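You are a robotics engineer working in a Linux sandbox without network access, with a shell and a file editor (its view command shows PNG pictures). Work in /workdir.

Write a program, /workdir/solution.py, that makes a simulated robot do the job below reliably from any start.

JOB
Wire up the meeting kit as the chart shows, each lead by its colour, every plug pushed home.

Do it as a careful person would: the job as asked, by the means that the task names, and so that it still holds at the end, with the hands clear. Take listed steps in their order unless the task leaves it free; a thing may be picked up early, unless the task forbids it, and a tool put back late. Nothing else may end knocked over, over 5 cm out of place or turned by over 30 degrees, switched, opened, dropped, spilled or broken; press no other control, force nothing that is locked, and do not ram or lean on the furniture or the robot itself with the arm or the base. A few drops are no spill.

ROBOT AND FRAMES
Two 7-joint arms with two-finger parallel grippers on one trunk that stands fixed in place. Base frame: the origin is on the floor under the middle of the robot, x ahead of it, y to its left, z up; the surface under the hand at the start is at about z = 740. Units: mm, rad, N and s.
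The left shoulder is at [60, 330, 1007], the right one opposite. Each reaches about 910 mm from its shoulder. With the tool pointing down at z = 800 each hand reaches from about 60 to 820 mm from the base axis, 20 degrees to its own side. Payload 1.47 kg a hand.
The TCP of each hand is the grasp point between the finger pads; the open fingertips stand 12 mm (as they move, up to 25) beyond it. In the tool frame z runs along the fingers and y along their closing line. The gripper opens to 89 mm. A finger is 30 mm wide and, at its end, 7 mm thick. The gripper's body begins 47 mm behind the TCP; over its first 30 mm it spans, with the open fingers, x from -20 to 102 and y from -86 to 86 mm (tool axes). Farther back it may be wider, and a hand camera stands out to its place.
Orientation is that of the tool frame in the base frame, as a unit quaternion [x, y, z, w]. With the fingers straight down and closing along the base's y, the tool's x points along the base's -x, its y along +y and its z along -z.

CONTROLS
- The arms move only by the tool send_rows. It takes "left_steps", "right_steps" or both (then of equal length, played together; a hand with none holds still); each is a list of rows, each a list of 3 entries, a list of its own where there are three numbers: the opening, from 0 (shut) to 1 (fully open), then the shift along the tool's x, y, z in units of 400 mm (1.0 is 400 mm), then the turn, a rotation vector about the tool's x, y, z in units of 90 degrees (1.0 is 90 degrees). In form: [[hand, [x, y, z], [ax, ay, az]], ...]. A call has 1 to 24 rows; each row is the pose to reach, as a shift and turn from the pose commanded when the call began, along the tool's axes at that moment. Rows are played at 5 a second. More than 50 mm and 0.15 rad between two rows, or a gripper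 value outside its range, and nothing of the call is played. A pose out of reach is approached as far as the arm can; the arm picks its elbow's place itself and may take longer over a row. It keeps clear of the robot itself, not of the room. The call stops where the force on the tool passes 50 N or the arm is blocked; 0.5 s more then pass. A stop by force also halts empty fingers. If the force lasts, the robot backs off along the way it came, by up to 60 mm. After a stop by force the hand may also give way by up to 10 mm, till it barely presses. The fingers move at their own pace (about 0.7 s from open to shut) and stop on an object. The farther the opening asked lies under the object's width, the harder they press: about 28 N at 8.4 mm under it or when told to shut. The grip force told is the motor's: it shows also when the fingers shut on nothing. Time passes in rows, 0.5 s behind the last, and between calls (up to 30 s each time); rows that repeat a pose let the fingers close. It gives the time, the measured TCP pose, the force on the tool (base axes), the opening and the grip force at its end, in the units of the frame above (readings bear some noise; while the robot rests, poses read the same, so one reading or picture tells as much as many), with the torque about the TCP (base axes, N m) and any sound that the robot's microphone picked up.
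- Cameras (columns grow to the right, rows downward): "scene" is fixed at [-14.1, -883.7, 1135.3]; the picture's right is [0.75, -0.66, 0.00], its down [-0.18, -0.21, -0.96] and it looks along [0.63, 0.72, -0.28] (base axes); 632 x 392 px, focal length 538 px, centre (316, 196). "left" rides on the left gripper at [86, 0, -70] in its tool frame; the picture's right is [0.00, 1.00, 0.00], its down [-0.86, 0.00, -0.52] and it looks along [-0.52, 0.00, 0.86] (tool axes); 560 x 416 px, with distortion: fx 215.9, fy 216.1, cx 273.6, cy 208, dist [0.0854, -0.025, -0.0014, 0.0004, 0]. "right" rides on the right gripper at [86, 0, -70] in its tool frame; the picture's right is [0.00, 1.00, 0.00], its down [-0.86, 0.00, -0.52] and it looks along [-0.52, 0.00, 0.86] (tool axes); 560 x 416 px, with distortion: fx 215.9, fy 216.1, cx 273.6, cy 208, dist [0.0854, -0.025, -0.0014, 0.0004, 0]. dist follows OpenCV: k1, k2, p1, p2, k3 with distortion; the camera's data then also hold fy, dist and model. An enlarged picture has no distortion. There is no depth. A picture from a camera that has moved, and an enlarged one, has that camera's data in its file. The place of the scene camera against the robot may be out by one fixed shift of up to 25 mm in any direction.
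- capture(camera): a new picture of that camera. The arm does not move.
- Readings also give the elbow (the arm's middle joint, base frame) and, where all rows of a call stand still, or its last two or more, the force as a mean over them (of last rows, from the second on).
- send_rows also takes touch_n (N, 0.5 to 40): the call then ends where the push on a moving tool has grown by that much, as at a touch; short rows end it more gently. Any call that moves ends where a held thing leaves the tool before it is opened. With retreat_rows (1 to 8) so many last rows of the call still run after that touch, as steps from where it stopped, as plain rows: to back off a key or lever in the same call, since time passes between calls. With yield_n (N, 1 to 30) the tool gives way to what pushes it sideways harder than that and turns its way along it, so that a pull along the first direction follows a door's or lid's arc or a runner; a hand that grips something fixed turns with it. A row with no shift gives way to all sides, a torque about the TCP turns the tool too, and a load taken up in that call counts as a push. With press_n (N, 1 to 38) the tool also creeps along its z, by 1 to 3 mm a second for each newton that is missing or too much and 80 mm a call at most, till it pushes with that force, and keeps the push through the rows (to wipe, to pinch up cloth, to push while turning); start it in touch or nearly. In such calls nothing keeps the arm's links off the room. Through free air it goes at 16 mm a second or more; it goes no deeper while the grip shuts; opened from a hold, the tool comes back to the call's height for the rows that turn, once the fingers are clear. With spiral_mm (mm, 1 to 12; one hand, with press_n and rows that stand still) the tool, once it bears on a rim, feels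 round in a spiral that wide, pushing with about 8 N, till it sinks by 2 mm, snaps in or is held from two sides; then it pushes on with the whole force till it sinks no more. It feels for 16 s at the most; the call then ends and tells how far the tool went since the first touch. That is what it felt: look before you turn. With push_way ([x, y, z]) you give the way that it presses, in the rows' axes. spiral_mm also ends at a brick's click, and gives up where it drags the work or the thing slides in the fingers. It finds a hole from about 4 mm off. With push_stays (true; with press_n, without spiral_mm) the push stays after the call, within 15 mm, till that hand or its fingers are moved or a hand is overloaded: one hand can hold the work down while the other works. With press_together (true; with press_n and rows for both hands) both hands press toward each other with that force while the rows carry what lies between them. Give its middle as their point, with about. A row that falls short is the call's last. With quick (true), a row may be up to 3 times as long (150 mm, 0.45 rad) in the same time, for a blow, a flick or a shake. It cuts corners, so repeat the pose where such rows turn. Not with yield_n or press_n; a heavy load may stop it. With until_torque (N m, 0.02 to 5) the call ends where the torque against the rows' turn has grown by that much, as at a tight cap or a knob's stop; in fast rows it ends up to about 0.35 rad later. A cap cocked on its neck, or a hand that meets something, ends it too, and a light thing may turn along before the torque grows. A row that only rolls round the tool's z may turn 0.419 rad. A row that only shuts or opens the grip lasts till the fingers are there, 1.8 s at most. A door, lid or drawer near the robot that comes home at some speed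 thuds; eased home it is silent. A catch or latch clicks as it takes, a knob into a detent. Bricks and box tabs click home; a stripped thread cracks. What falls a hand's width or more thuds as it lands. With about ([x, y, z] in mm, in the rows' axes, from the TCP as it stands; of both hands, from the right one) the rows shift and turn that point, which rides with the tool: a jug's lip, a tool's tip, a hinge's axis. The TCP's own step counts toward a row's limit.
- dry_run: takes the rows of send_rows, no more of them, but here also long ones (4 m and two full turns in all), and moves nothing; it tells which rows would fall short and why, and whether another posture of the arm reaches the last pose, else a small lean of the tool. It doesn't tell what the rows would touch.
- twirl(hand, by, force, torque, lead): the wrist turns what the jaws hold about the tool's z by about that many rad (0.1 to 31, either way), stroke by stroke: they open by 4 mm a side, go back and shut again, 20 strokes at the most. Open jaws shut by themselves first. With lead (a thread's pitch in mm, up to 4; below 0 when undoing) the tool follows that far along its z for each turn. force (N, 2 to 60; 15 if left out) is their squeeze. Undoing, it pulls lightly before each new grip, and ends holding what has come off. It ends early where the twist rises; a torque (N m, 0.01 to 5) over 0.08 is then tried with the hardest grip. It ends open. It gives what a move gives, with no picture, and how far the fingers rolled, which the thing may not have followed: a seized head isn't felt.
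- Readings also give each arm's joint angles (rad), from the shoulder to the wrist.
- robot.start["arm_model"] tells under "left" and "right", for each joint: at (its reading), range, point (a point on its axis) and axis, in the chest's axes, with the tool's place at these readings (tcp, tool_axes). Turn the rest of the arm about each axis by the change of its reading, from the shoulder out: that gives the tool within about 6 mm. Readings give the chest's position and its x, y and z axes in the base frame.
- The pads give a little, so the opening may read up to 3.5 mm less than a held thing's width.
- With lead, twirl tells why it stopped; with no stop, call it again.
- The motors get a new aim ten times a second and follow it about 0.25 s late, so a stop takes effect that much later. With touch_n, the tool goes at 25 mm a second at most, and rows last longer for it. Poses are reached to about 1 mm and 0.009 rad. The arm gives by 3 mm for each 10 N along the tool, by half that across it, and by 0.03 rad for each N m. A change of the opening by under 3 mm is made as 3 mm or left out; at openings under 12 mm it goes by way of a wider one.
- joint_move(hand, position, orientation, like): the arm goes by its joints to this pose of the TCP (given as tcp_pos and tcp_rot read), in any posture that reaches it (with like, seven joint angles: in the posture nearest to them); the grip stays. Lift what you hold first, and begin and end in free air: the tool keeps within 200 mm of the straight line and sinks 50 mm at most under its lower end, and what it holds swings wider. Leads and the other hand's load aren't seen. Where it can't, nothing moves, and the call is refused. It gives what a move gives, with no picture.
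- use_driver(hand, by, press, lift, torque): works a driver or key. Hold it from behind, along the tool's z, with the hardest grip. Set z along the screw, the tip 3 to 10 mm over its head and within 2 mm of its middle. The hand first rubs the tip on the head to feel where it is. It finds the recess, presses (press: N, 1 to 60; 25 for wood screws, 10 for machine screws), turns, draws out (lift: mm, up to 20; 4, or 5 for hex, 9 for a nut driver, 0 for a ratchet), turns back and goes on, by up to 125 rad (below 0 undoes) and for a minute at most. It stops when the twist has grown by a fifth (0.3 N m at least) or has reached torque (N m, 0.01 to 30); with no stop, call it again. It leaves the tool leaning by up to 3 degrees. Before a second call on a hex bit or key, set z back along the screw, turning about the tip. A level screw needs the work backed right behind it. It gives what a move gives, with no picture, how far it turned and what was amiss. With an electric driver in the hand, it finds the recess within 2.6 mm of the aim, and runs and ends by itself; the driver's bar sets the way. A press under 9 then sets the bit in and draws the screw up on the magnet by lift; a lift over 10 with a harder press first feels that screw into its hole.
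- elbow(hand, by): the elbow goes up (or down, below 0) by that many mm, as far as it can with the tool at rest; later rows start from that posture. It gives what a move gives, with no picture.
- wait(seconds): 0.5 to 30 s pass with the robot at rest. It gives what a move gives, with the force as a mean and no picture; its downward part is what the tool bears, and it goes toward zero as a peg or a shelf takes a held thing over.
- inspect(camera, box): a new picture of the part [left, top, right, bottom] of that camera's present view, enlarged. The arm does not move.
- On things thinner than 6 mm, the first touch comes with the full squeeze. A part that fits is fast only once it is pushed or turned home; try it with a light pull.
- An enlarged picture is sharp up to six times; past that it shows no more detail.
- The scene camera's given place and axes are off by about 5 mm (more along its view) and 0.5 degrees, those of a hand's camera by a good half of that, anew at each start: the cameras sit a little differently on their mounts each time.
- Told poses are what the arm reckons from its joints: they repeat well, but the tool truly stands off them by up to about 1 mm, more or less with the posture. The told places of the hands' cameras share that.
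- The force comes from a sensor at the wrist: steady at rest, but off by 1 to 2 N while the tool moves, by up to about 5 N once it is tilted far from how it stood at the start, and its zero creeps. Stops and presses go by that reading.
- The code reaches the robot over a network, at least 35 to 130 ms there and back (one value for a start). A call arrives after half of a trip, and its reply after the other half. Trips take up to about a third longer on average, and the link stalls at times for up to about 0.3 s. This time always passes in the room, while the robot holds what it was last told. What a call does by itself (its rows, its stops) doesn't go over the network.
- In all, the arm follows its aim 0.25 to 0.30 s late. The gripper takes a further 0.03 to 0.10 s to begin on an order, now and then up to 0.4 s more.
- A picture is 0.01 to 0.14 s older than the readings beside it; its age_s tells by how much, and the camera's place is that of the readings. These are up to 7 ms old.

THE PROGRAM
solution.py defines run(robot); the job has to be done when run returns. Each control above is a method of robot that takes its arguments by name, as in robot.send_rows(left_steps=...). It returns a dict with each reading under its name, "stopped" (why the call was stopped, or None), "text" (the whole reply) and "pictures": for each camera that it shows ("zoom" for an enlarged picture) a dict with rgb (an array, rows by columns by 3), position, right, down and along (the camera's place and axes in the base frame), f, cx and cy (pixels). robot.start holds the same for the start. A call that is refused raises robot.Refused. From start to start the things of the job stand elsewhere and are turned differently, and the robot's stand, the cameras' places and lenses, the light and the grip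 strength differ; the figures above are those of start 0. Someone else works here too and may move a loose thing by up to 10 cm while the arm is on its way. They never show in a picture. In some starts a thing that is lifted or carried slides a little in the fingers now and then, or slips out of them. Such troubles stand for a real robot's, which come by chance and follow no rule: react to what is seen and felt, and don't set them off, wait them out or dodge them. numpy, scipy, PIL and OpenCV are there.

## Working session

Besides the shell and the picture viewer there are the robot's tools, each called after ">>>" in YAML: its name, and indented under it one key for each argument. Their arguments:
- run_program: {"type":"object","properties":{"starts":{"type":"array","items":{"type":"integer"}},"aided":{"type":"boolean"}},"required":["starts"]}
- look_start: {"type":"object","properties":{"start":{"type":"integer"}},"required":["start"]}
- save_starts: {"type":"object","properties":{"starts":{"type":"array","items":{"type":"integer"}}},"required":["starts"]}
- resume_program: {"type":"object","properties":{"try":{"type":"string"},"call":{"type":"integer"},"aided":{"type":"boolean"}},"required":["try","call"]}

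Start 0 reads:
time: 0.0
left_tcp_pos: [433.1, 163.2, 1034.3]
left_tcp_rot: [0.001, 1.0, -0.001, 0.002]
left_wrist_force: [0.0, 0.0, 0.0]
left_wrist_torque: [0.0, 0.0, 0.0]
left_opening: 88.8
left_grip_force: 0.1
left_joint angles: [0.691, -0.25, -0.243, 2.1, -0.061, 1.279, -2.669]
left_elbow: [51.0, 353.9, 1303.9]
right_tcp_pos: [398.7, -234.9, 1034.9]
right_tcp_rot: [0.0, 1.0, 0.0, 0.001]
right_wrist_force: [0.0, 0.0, 0.0]
right_wrist_torque: [0.0, 0.0, 0.0]
right_opening: 88.8
right_grip_force: 0.1
right_joint angles: [1.332, -0.688, -0.792, 2.238, -0.475, 1.443, -2.41]
right_elbow: [59.1, -492.2, 1257.0]
chest position: [-0.0, 0.0, 1006.9]
chest axes: [[1.0, -0.0002, 0.0], [0.0002, 1.0, 0.0], [0.0, 0.0, 1.0]]
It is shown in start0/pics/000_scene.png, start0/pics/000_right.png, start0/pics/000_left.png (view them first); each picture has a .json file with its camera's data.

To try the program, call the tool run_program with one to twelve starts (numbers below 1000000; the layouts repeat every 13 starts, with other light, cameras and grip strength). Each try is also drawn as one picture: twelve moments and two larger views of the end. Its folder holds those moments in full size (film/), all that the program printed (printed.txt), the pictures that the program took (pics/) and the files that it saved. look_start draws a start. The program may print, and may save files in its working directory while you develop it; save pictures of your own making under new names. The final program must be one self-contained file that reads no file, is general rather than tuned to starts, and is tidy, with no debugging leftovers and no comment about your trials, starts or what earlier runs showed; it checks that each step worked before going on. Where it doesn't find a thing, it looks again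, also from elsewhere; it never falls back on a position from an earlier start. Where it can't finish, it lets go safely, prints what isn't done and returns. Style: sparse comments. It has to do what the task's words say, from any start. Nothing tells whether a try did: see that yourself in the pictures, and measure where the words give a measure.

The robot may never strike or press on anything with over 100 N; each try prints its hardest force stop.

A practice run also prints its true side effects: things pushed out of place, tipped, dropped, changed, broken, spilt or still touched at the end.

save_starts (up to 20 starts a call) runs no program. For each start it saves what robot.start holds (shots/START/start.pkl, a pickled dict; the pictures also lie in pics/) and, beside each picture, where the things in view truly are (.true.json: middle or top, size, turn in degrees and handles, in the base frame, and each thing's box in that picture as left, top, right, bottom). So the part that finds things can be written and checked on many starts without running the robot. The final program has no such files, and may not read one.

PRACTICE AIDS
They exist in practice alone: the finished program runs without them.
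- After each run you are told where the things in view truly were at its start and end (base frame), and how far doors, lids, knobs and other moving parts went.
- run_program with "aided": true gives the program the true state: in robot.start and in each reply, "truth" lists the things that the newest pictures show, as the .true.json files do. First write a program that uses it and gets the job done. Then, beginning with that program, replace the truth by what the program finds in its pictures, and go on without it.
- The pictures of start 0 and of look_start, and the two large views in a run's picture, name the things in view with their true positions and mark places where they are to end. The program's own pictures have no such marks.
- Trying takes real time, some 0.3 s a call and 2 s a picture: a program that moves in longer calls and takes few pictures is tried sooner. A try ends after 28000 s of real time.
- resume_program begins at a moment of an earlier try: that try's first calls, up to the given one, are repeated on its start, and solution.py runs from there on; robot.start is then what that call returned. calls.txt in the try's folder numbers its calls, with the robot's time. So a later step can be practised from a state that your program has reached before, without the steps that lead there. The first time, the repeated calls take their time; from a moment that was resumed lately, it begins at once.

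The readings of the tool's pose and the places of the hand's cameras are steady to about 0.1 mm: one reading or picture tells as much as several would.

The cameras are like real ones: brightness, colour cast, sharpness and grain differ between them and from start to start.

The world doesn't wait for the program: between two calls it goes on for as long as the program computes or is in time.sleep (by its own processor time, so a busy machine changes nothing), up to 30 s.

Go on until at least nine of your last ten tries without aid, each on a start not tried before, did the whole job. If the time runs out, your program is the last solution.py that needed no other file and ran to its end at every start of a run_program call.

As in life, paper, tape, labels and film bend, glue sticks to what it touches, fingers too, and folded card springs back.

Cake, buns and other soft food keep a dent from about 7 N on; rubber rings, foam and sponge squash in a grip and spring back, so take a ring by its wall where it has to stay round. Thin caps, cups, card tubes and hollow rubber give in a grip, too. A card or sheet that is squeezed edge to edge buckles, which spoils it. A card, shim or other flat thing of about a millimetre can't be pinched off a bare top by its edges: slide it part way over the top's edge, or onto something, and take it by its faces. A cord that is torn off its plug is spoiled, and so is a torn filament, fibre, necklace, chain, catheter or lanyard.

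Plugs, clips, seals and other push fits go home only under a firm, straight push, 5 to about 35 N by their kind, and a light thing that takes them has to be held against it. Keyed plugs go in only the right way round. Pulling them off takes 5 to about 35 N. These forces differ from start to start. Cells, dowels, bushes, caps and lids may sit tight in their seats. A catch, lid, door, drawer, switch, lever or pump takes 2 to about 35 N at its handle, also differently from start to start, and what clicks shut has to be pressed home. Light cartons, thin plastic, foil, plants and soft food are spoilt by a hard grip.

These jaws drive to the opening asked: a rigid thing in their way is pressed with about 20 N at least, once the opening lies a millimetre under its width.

```bash
cd /workdir; ls -laR . | head -50; nproc; free -g; python3 -c "import cv2, scipy, numpy; print(cv2.__version__, scipy.__version__, numpy.__version__)"; cat start0/pics/*.json
```

```text
.:
total 16
drwxr-xr-x  4 agent agent 4096 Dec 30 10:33 .
drwxr-xr-x 22 root  root  4096 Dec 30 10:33 ..
drwxr-xr-x  2 agent agent 4096 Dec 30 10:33 pics
drwxr-xr-x  3 agent agent 4096 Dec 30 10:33 start0

./pics:
total 8
drwxr-xr-x 2 agent agent 4096 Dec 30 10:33 .
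drwxr-xr-x 4 agent agent 4096 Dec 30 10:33 ..

./start0:
total 12
drwxr-xr-x 3 agent agent 4096 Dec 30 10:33 .
drwxr-xr-x 4 agent agent 4096 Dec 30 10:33 ..
drwxr-xr-x 2 agent agent 4096 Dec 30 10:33 pics

./start0/pics:
total 936
drwxr-xr-x 2 agent agent   4096 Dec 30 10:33 .
drwxr-xr-x 3 agent agent   4096 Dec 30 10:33 ..
-rw-r--r-- 1 agent agent    273 Jan  1  1970 000_left.json
-rw-r--r-- 1 agent agent 304117 Jan  1  1970 000_left.png
-rw-r--r-- 1 agent agent    274 Jan  1  1970 000_right.json
-rw-r--r-- 1 agent agent 319741 Jan  1  1970 000_right.png
-rw-r--r-- 1 agent agent    196 Jan  1  1970 000_scene.json
-rw-r--r-- 1 agent agent 306307 Jan  1  1970 000_scene.png
2
               total        used        free      shared  buff/cache   available
Mem:               3           0           3           0           0           3
Swap:              0           0           0
4.12.0 1.16.1 2.3.5
{"position": [348.0, 163.2, 1103.7], "right": [0.0031, 1.0, -0.0017], "down": [0.8536, -0.0017, 0.5208], "along": [0.5208, -0.0031, -0.8536], "f": 215.9, "cx": 273.6, "cy": 208.0, "fy": 216.1, "dist": [0.0854, -0.025, -0.0014, 0.0004, 0], "model": "radial", "age_s": 0.107}{"position": [311.4, -233.8, 1104.8], "right": [0.0019, 1.0, -0.0005], "down": [0.8553, -0.0014, 0.5182], "along": [0.5182, -0.0014, -0.8553], "f": 215.9, "cx": 273.6, "cy": 208.0, "fy": 216.1, "dist": [0.0854, -0.025, -0.0014, 0.0004, 0], "model": "radial", "age_s": 0.134}{"position": [-14.1, -883.7, 1135.3], "right": [0.7545, -0.6563, 0.0], "down": [-0.1849, -0.2126, -0.9595], "along": [0.6297, 0.724, -0.2817], "f": 538.5, "cx": 316.0, "cy": 196.0, "age_s": 0.125}
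```

View /workdir/start0/pics/000_scene.png

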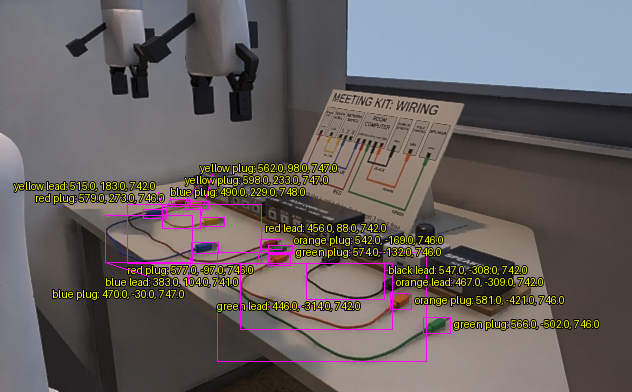

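View /workdir/start0/pics/000_right.png

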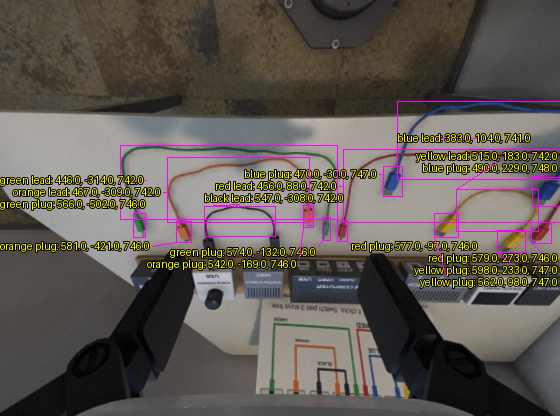

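View /workdir/start0/pics/000_left.png

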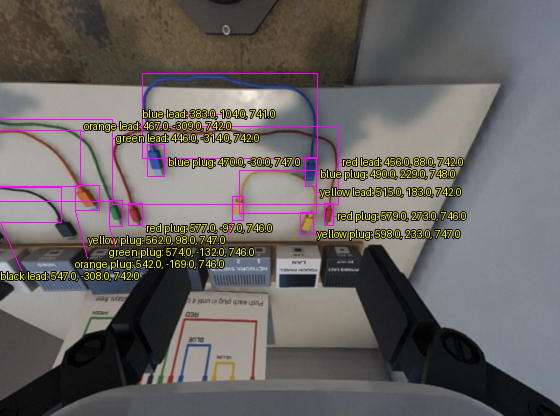

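>>> save_starts:
  starts: [0,1,2,3,4,5,6,7,8,9,10,11,12]

```text
shots/0: start.pkl, pics/000_scene.true.json, pics/000_right.true.json, pics/000_left.true.json
shots/1: start.pkl, pics/000_scene.true.json, pics/000_right.true.json, pics/000_left.true.json
shots/2: start.pkl, pics/000_scene.true.json, pics/000_right.true.json, pics/000_left.true.json
shots/3: start.pkl, pics/000_scene.true.json, pics/000_right.true.json, pics/000_left.true.json
shots/4: start.pkl, pics/000_scene.true.json, pics/000_right.true.json, pics/000_left.true.json
shots/5: start.pkl, pics/000_scene.true.json, pics/000_right.true.json, pics/000_left.true.json
shots/6: start.pkl, pics/000_scene.true.json, pics/000_right.true.json, pics/000_left.true.json
shots/7: start.pkl, pics/000_scene.true.json, pics/000_right.true.json, pics/000_left.true.json
shots/8: start.pkl, pics/000_scene.true.json, pics/000_right.true.json, pics/000_left.true.json
shots/9: start.pkl, pics/000_scene.true.json, pics/000_right.true.json, pics/000_left.true.json
shots/10: start.pkl, pics/000_scene.true.json, pics/000_right.true.json, pics/000_left.true.json
shots/11: start.pkl, pics/000_scene.true.json, pics/000_right.true.json, pics/000_left.true.json
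shots/12: start.pkl, pics/000_scene.true.json, pics/000_right.true.json, pics/000_left.true.json
```

```bash
cd /workdir; ls -R shots/0; for f in shots/0/pics/*.true.json; do echo $f; cat $f; echo; done; python3 -c "
import pickle
d=pickle.load(open('shots/0/start.pkl','rb'))
for k,v in d.items():
    if k=='pictures':
        for c,p in v.items(): print(c,{a:(b.shape if a=='rgb' else b) for a,b in p.items()})
    else: print(k,repr(v))
"
```

```text
shots/0:
pics
start.pkl

shots/0/pics:
000_left.json
000_left.png
000_left.true.json
000_right.json
000_right.png
000_right.true.json
000_scene.json
000_scene.png
000_scene.true.json
shots/0/pics/000_left.true.json
{"time_s": 0.0, "things": [{"name": "red lead", "centre": [456.0, 88.0, 742.0], "corners": [[554.0, -97.0, 746.0], [556.0, 273.0, 746.0], [444.0, 262.0, 742.0], [447.0, -86.0, 742.0]], "top_z": 746.0, "box": [112, 126, 338, 204]}, {"name": "red plug", "centre": [579.0, 273.0, 746.0], "size": [13.0, 13.0, 50.0], "yaw": -90.0, "tilt": 90, "foot_top_z": [740.0, 753.0], "box": [324, 203, 333, 225]}, {"name": "red plug", "centre": [577.0, -97.0, 746.0], "size": [13.0, 13.0, 50.0], "yaw": -90.0, "tilt": 90, "foot_top_z": [740.0, 753.0], "box": [128, 203, 142, 225]}, {"name": "blue lead", "centre": [383.0, 104.0, 741.0], "corners": [[465.0, 229.0, 749.0], [381.0, 217.0, 744.0], [367.0, -11.0, 742.0], [445.0, -28.0, 748.0]], "top_z": 749.0, "box": [142, 73, 317, 158]}, {"name": "blue plug", "centre": [490.0, 229.0, 748.0], "size": [15.0, 14.0, 53.0], "yaw": -90.0, "tilt": 89, "foot_top_z": [741.0, 756.0], "box": [305, 157, 316, 186]}, {"name": "blue plug", "centre": [470.0, -30.0, 747.0], "size": [15.0, 14.0, 53.0], "yaw": -93.0, "tilt": 88, "foot_top_z": [740.0, 755.0], "box": [147, 144, 164, 176]}, {"name": "yellow lead",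 "centre": [515.0, 183.0, 742.0], "corners": [[575.0, 239.0, 747.0], [524.0, 239.0, 742.0], [496.0, 125.0, 742.0], [538.0, 104.0, 747.0]], "top_z": 747.0, "box": [239, 170, 316, 213]}, {"name": "yellow plug", "centre": [598.0, 233.0, 747.0], "size": [15.0, 14.0, 53.0], "yaw": -105.0, "tilt": 90, "foot_top_z": [740.0, 754.0], "box": [300, 212, 313, 234]}, {"name": "yellow plug", "centre": [562.0, 98.0, 747.0], "size": [15.0, 14.0, 53.0], "yaw": -105.0, "tilt": 90, "foot_top_z": [740.0, 754.0], "box": [232, 196, 243, 220]}, {"name": "green lead", "centre": [446.0, -314.0, 742.0], "corners": [[541.0, -501.0, 746.0], [549.0, -131.0, 746.0], [435.0, -138.0, 742.0], [429.0, -487.0, 742.0]], "top_z": 746.0, "box": [-18, 119, 112, 201]}, {"name": "green plug", "centre": [574.0, -132.0, 746.0], "size": [12.0, 12.0, 54.0], "yaw": -91.0, "tilt": 90, "foot_top_z": [740.0, 752.0], "box": [109, 200, 122, 226]}, {"name": "green plug", "centre": [566.0, -502.0, 746.0], "size": [12.0, 12.0, 54.0], "yaw": -91.0, "tilt": 90, "foot_top_z": [740.0, 752.0]}, {"name": "orange lead", "centre": [467.0, -309.0, 742.0], "corners": [[559.0, -424.0, 746.0], [519.0, -172.0, 746.0], [435.0, -208.0, 742.0], [475.0, -422.0, 742.0]], "top_z": 746.0, "box": [-18, 130, 80, 186]}, {"name": "orange plug", "centre": [542.0, -169.0, 746.0], "size": [17.0, 12.0, 49.0], "yaw": -81.0, "tilt": 90, "foot_top_z": [740.0, 752.0], "box": [75, 185, 99, 210]}, {"name": "orange plug", "centre": [581.0, -421.0, 746.0], "size": [17.0, 12.0, 49.0], "yaw": -81.0, "tilt": 90, "foot_top_z": [740.0, 752.0]}, {"name": "black lead", "centre": [547.0, -308.0, 742.0], "corners": [[594.0, -376.0, 746.0], [587.0, -236.0, 746.0], [538.0, -252.0, 742.0], [544.0, -365.0, 742.0]], "top_z": 746.0, "box": [-18, 187, 61, 222]}]}
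shots/0/pics/000_right.true.json
{"time_s": 0.0, "things": [{"name": "red lead", "centre": [456.0, 88.0, 742.0], "corners": [[554.0, -97.0, 746.0], [556.0, 273.0, 746.0], [444.0, 262.0, 742.0], [447.0, -86.0, 742.0]], "top_z": 746.0, "box": [343, 149, 566, 222]}, {"name": "red plug", "centre": [579.0, 273.0, 746.0], "size": [13.0, 13.0, 50.0], "yaw": -90.0, "tilt": 90, "foot_top_z": [740.0, 753.0], "box": [531, 222, 551, 243]}, {"name": "red plug", "centre": [577.0, -97.0, 746.0], "size": [13.0, 13.0, 50.0], "yaw": -90.0, "tilt": 90, "foot_top_z": [740.0, 753.0], "box": [337, 220, 347, 241]}, {"name": "blue lead", "centre": [383.0, 104.0, 741.0], "corners": [[465.0, 229.0, 749.0], [381.0, 217.0, 744.0], [367.0, -11.0, 742.0], [445.0, -28.0, 748.0]], "top_z": 749.0, "box": [397, 101, 566, 179]}, {"name": "blue plug", "centre": [490.0, 229.0, 748.0], "size": [15.0, 14.0, 53.0], "yaw": -90.0, "tilt": 89, "foot_top_z": [741.0, 756.0], "box": [532, 177, 560, 206]}, {"name": "blue plug", "centre": [470.0, -30.0, 747.0], "size": [15.0, 14.0, 53.0], "yaw": -93.0, "tilt": 88, "foot_top_z": [740.0, 755.0], "box": [383, 166, 402, 196]}, {"name": "yellow lead", "centre": [515.0, 183.0, 742.0], "corners": [[575.0, 239.0, 747.0], [524.0, 239.0, 742.0], [496.0, 125.0, 742.0], [538.0, 104.0, 747.0]], "top_z": 747.0, "box": [456, 189, 538, 231]}, {"name": "yellow plug", "centre": [598.0, 233.0, 747.0], "size": [15.0, 14.0, 53.0], "yaw": -105.0, "tilt": 90, "foot_top_z": [740.0, 754.0], "box": [497, 230, 525, 252]}, {"name": "yellow plug", "centre": [562.0, 98.0, 747.0], "size": [15.0, 14.0, 53.0], "yaw": -105.0, "tilt": 90, "foot_top_z": [740.0, 754.0], "box": [434, 213, 458, 237]}, {"name": "green lead", "centre": [446.0, -314.0, 742.0], "corners": [[541.0, -501.0, 746.0], [549.0, -131.0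, 746.0], [435.0, -138.0, 742.0], [429.0, -487.0, 742.0]], "top_z": 746.0, "box": [120, 145, 337, 219]}, {"name": "green plug", "centre": [574.0, -132.0, 746.0], "size": [12.0, 12.0, 54.0], "yaw": -91.0, "tilt": 90, "foot_top_z": [740.0, 752.0], "box": [322, 217, 330, 240]}, {"name": "green plug", "centre": [566.0, -502.0, 746.0], "size": [12.0, 12.0, 54.0], "yaw": -91.0, "tilt": 90, "foot_top_z": [740.0, 752.0], "box": [133, 213, 145, 237]}, {"name": "orange lead", "centre": [467.0, -309.0, 742.0], "corners": [[559.0, -424.0, 746.0], [519.0, -172.0, 746.0], [435.0, -208.0, 742.0], [475.0, -422.0, 742.0]], "top_z": 746.0, "box": [167, 157, 309, 222]}, {"name": "orange plug", "centre": [542.0, -169.0, 746.0], "size": [17.0, 12.0, 49.0], "yaw": -81.0, "tilt": 90, "foot_top_z": [740.0, 752.0], "box": [303, 205, 313, 227]}, {"name": "orange plug", "centre": [581.0, -421.0, 746.0], "size": [17.0, 12.0, 49.0], "yaw": -81.0, "tilt": 90, "foot_top_z": [740.0, 752.0], "box": [176, 221, 191, 242]}, {"name": "black lead", "centre": [547.0, -308.0, 742.0], "corners": [[594.0, -376.0, 746.0], [587.0, -236.0, 746.0], [538.0, -252.0, 742.0], [544.0, -365.0, 742.0]], "top_z": 746.0, "box": [204, 206, 275, 236]}]}
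shots/0/pics/000_scene.true.json
{"time_s": 0.0, "things": [{"name": "red lead", "centre": [456.0, 88.0, 742.0], "corners": [[554.0, -97.0, 746.0], [556.0, 273.0, 746.0], [444.0, 262.0, 742.0], [447.0, -86.0, 742.0]], "top_z": 746.0, "box": [127, 204, 261, 263]}, {"name": "red plug", "centre": [579.0, 273.0, 746.0], "size": [13.0, 13.0, 50.0], "yaw": -90.0, "tilt": 90, "foot_top_z": [740.0, 753.0], "box": [171, 199, 190, 206]}, {"name": "red plug", "centre": [577.0, -97.0, 746.0], "size": [13.0, 13.0, 50.0], "yaw": -90.0, "tilt": 90, "foot_top_z": [740.0, 753.0], "box": [260, 239, 281, 249]}, {"name": "blue lead", "centre": [383.0, 104.0, 741.0], "corners": [[465.0, 229.0, 749.0], [381.0, 217.0, 744.0], [367.0, -11.0, 742.0], [445.0, -28.0, 748.0]], "top_z": 749.0, "box": [105, 215, 192, 262]}, {"name": "blue plug", "centre": [490.0, 229.0, 748.0], "size": [15.0, 14.0, 53.0], "yaw": -90.0, "tilt": 89, "foot_top_z": [741.0, 756.0], "box": [143, 209, 166, 218]}, {"name": "blue plug", "centre": [470.0, -30.0, 747.0], "size": [15.0, 14.0, 53.0], "yaw": -93.0, "tilt": 88, "foot_top_z": [740.0, 755.0], "box": [191, 242, 218, 253]}, {"name": "yellow lead", "centre": [515.0, 183.0, 742.0], "corners": [[575.0, 239.0, 747.0], [524.0, 239.0, 742.0], [496.0, 125.0, 742.0], [538.0, 104.0, 747.0]], "top_z": 747.0, "box": [162, 206, 200, 228]}, {"name": "yellow plug", "centre": [598.0, 233.0, 747.0], "size": [15.0, 14.0, 53.0], "yaw": -105.0, "tilt": 90, "foot_top_z": [740.0, 754.0], "box": [185, 201, 208, 209]}, {"name": "yellow plug", "centre": [562.0, 98.0, 747.0], "size": [15.0, 14.0, 53.0], "yaw": -105.0, "tilt": 90, "foot_top_z": [740.0, 754.0], "box": [200, 217, 224, 226]}, {"name": "green lead", "centre": [446.0, -314.0, 742.0], "corners": [[541.0, -501.0, 746.0], [549.0, -131.0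, 746.0], [435.0, -138.0, 742.0], [429.0, -487.0, 742.0]], "top_z": 746.0, "box": [217, 252, 426, 361]}, {"name": "green plug", "centre": [574.0, -132.0, 746.0], "size": [12.0, 12.0, 54.0], "yaw": -91.0, "tilt": 90, "foot_top_z": [740.0, 752.0], "box": [268, 245, 292, 254]}, {"name": "green plug", "centre": [566.0, -502.0, 746.0], "size": [12.0, 12.0, 54.0], "yaw": -91.0, "tilt": 90, "foot_top_z": [740.0, 752.0], "box": [423, 317, 450, 333]}, {"name": "orange lead", "centre": [467.0, -309.0, 742.0], "corners": [[559.0, -424.0, 746.0], [519.0, -172.0, 746.0], [435.0, -208.0, 742.0], [475.0, -422.0, 742.0]], "top_z": 746.0, "box": [240, 263, 392, 329]}, {"name": "orange plug", "centre": [542.0, -169.0, 746.0], "size": [17.0, 12.0, 49.0], "yaw": -81.0, "tilt": 90, "foot_top_z": [740.0, 752.0], "box": [268, 253, 290, 265]}, {"name": "orange plug", "centre": [581.0, -421.0, 746.0], "size": [17.0, 12.0, 49.0], "yaw": -81.0, "tilt": 90, "foot_top_z": [740.0, 752.0], "box": [390, 293, 411, 309]}, {"name": "black lead", "centre": [547.0, -308.0, 742.0], "corners": [[594.0, -376.0, 746.0], [587.0, -236.0, 746.0], [538.0, -252.0, 742.0], [544.0, -365.0, 742.0]], "top_z": 746.0, "box": [306, 263, 384, 299]}]}
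stopped None
text 'time: 0.0\nleft_tcp_pos: [433.1, 163.2, 1034.3]\nleft_tcp_rot: [0.001, 1.0, -0.001, 0.002]\nleft_wrist_force: [0.0, 0.0, 0.0]\nleft_wrist_torque: [0.0, 0.0, 0.0]\nleft_opening: 88.8\nleft_grip_force: 0.1\nleft_joint angles: [0.691, -0.25, -0.243, 2.1, -0.061, 1.279, -2.669]\nleft_elbow: [51.0, 353.9, 1303.9]\nright_tcp_pos: [398.7, -234.9, 1034.9]\nright_tcp_rot: [0.0, 1.0, 0.0, 0.001]\nright_wrist_force: [0.0, 0.0, 0.0]\nright_wrist_torque: [0.0, 0.0, 0.0]\nright_opening: 88.8\nright_grip_force: 0.1\nright_joint angles: [1.332, -0.688, -0.792, 2.238, -0.475, 1.443, -2.41]\nright_elbow: [59.1, -492.2, 1257.0]\nchest position: [-0.0, 0.0, 1006.9]\nchest axes: [[1.0, -0.0002, 0.0], [0.0002, 1.0, 0.0], [0.0, 0.0, 1.0]]'
time 0.0
left_tcp_pos [433.1, 163.2, 1034.3]
left_tcp_rot [0.001, 1.0, -0.001, 0.002]
left_wrist_force [0.0, 0.0, 0.0]
left_wrist_torque [0.0, 0.0, 0.0]
left_opening 88.8
left_grip_force 0.1
left_joint angles [0.691, -0.25, -0.243, 2.1, -0.061, 1.279, -2.669]
left_elbow [51.0, 353.9, 1303.9]
right_tcp_pos [398.7, -234.9, 1034.9]
right_tcp_rot [0.0, 1.0, 0.0, 0.001]
right_wrist_force [0.0, 0.0, 0.0]
right_wrist_torque [0.0, 0.0, 0.0]
right_opening 88.8
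right_grip_force 0.1
right_joint angles [1.332, -0.688, -0.792, 2.238, -0.475, 1.443, -2.41]
right_elbow [59.1, -492.2, 1257.0]
chest position [-0.0, 0.0, 1006.9]
chest axes [[1.0, -0.0002, 0.0], [0.0002, 1.0, 0.0], [0.0, 0.0, 1.0]]
scene {'position': array([ -14.1, -883.7, 1135.3]), 'right': array([ 0.7545, -0.6563,  0.    ]), 'down': array([-0.1849, -0.2126, -0.9595]), 'along': array([ 0.6297,  0.724 , -0.2817]), 'f': 538.5, 'cx': 316.0, 'cy': 196.0, 'age_s': 0.125, 'rgb': (392, 632, 3)}
right {'position': array([ 311.4, -233.8, 1104.8]), 'right': array([ 1.9e-03,  1.0e+00, -5.0e-04]), 'down': array([ 0.8553, -0.0014,  0.5182]), 'along': array([ 0.5182, -0.0014, -0.8553]), 'f': 215.9, 'cx': 273.6, 'cy': 208.0, 'fy': 216.1, 'dist': array([ 0.0854, -0.025 , -0.0014,  0.0004,  0.    ]), 'model': 'radial', 'age_s': 0.134, 'rgb': (416, 560, 3)}
left {'position': array([ 348. ,  163.2, 1103.7]), 'right': array([ 0.0031,  1.    , -0.0017]), 'down': array([ 0.8536, -0.0017,  0.5208]), 'along': array([ 0.5208, -0.0031, -0.8536]), 'f': 215.9, 'cx': 273.6, 'cy': 208.0, 'fy': 216.1, 'dist': array([ 0.0854, -0.025 , -0.0014,  0.0004,  0.    ]), 'model': 'radial', 'age_s': 0.107, 'rgb': (416, 560, 3)}
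arm_model {'left': {'at': [0.69132, -0.24888, -0.24208, 2.09998, -0.06161, 1.27985, -2.66878], 'range': [[-3.05433, 3.05433], [-2.02458, 2.05949], [-3.05433, 3.05433], [-0.05236, 3.15905], [-3.05433, 3.05433], [-1.65806, 3.10669], [-3.05433, 3.05433]], 'point': [[60.0, 330.0, 0.0], [60.0, 330.0, 0.0], [4.4, 376.0, 284.0], [50.5, 354.2, 296.5], [364.4, 198.6, 273.9], [364.4, 198.6, 273.9], [432.4, 163.7, 177.2]], 'axis': [[0.0, 0.0, -1.0], [0.6376, 0.7704, 0.0], [0.1898, -0.1571, -0.9692], [0.44, 0.8961, -0.0591], [-0.8535, 0.4377, 0.2828], [0.4563, 0.8898, 0.0], [-0.0038, 0.0019, 1.0]], 'slides': [False, False, False, False, False, False, False], 'tcp': [433.0, 163.4, 27.4], 'tool_axes': [[-1.0, 0.001, -0.0038], [0.001, 1.0, -0.0019], [0.0038, -0.0019, -1.0]]}, 'right': {'at': [1.33099, -0.68801, -0.79255, 2.23751, -0.47438, 1.44269, -2.41013], 'range': [[-3.05433, 3.05433], [-2.02458, 2.05949], [-3.05433, 3.05433], [-0.05236, 3.15905], [-3.05433, 3.05433], [-1.65806, 3.10669], [-3.05433, 3.05433]], 'point': [[60.0, -330.0, 0.0], [60.0, -330.0, 0.0], [15.8, -510.7, 226.4], [58.9, -491.9, 249.8], [341.8, -285.4, 274.5], [341.8, -285.4, 274.5], [398.5, -234.7, 177.6]], 'axis': [[0.0, 0.0, 1.0], [-0.9714, 0.2375, 0.0], [-0.1508, -0.6168, 0.7726], [-0.5513, 0.7011, 0.4522], [0.7381, 0.6625, -0.1274], [-0.6681, 0.7441, -0.0011], [0.0009, -0.0006, -1.0]], 'slides': [False, False, False, False, False, False, False], 'tcp': [398.6, -234.8, 27.8], 'tool_axes': [[-1.0, -0.0002, -0.0009], [-0.0002, 1.0, -0.0006], [0.0009, -0.0006, -1.0]]}}
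```

```bash
cd /workdir; mkdir -p tmp; cat > tmp/mont.py <<'E'
import pickle,cv2,numpy as np
ims=[]
for s in range(13):
    d=pickle.load(open(f'shots/{s}/start.pkl','rb'))
    im=d['pictures']['scene']['rgb'].copy()
    cv2.putText(im,str(s),(5,20),0,0.7,(255,255,0),2)
    ims.append(im)
    print(s,d['left_tcp_pos'],d['right_tcp_pos'],d['chest position'],d['pictures']['scene']['position'],d['pictures']['scene']['f'],d['pictures']['left']['f'],d['pictures']['left']['dist'],d['pictures']['right']['f'],im.shape,d['pictures']['left']['rgb'].shape)
ims=[cv2.resize(i,(632,392)) for i in ims]
ims+= [np.zeros_like(ims[0])]*2
cv2.imwrite('tmp/m1.png',np.vstack([np.hstack(ims[i*3:i*3+3]) for i in range(3)])[:,:,::-1])
cv2.imwrite('tmp/m2.png',np.vstack([np.hstack(ims[i*3:i*3+3]) for i in range(3,5)])[:,:,::-1])
E
python3 tmp/mont.py
```

```text
0 [433.1, 163.2, 1034.3] [398.7, -234.9, 1034.9] [-0.0, 0.0, 1006.9] [ -14.1 -883.7 1135.3] 538.5 215.9 [ 0.0854 -0.025  -0.0014  0.0004  0.    ] 215.9 (392, 632, 3) (416, 560, 3)
1 [435.9, 154.5, 1041.6] [421.3, -191.6, 1051.4] [0.1, -0.1, 1006.8] [ 142.8 -960.4 1161.1] 535.3 215.9 [ 0.0854 -0.025  -0.0014  0.0004  0.    ] 215.9 (392, 632, 3) (416, 560, 3)
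2 [362.9, 148.0, 1090.2] [423.6, -186.4, 1008.0] [0.1, -0.1, 1007.0] [ 228.2 -796.9 1395.2] 493.2 215.9 [ 0.0854 -0.025  -0.0014  0.0004  0.    ] 215.9 (392, 632, 3) (416, 560, 3)
3 [378.4, 265.8, 1064.1] [457.0, -73.6, 1025.4] [-0.1, -0.1, 1007.0] [ -18.5   48.  1811.9] 518.0 215.9 [ 0.0854 -0.025  -0.0014  0.0004  0.    ] 215.9 (392, 632, 3) (416, 560, 3)
4 [398.6, 234.7, 1085.9] [432.7, -164.1, 1032.0] [-0.0, 0.0, 1007.1] [ 263.  -969.5 1117.9] 538.5 215.9 [ 0.0854 -0.025  -0.0014  0.0004  0.    ] 215.9 (392, 632, 3) (416, 560, 3)
5 [448.8, 113.0, 1012.3] [410.8, -213.1, 1036.2] [0.2, -0.0, 1007.2] [ 152.8 -974.3 1098.4] 538.5 215.9 [ 0.0854 -0.025  -0.0014  0.0004  0.    ] 215.9 (392, 632, 3) (416, 560, 3)
6 [444.6, 127.5, 1030.7] [420.0, -194.5, 1018.8] [-0.1, 0.0, 1006.8] [ 112.6 -892.  1296.1] 538.5 215.9 [ 0.0854 -0.025  -0.0014  0.0004  0.    ] 215.9 (392, 632, 3) (416, 560, 3)
7 [445.7, 124.4, 1058.4] [463.6, -275.9, 987.9] [-0.0, 0.1, 1007.0] [ 301.7 -942.3 1270. ] 502.7 215.9 [ 0.0854 -0.025  -0.0014  0.0004  0.    ] 215.9 (392, 632, 3) (416, 560, 3)
8 [430.2, 170.0, 1042.4] [393.2, -243.4, 1068.9] [-0.0, -0.0, 1007.0] [ 392.  -196.6 1861.4] 538.5 215.9 [ 0.0854 -0.025  -0.0014  0.0004  0.    ] 215.9 (392, 632, 3) (416, 560, 3)
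9 [510.5, 389.8, 1031.0] [461.7, -38.8, 997.6] [-0.0, 0.0, 1006.8] [  93.4 -751.3 1290.5] 530.0 215.9 [ 0.0854 -0.025  -0.0014  0.0004  0.    ] 215.9 (392, 632, 3) (416, 560, 3)
10 [421.0, 192.5, 1024.7] [430.7, -170.2, 1051.2] [0.0, -0.1, 1006.9] [  -0.  -826.8 1184.7] 538.5 215.9 [ 0.0854 -0.025  -0.0014  0.0004  0.    ] 215.9 (392, 632, 3) (416, 560, 3)
11 [442.8, 136.4, 994.0] [395.9, -239.9, 1081.7] [-0.1, -0.1, 1007.1] [  15.4 -940.3 1093.8] 538.5 215.9 [ 0.0854 -0.025  -0.0014  0.0004  0.    ] 215.9 (392, 632, 3) (416, 560, 3)
12 [430.5, 168.8, 1071.8] [427.3, -177.8, 1014.5] [-0.1, 0.1, 1006.9] [ 278.8 -933.3 1162.7] 538.5 215.9 [ 0.0854 -0.025  -0.0014  0.0004  0.    ] 215.9 (392, 632, 3) (416, 560, 3)
```

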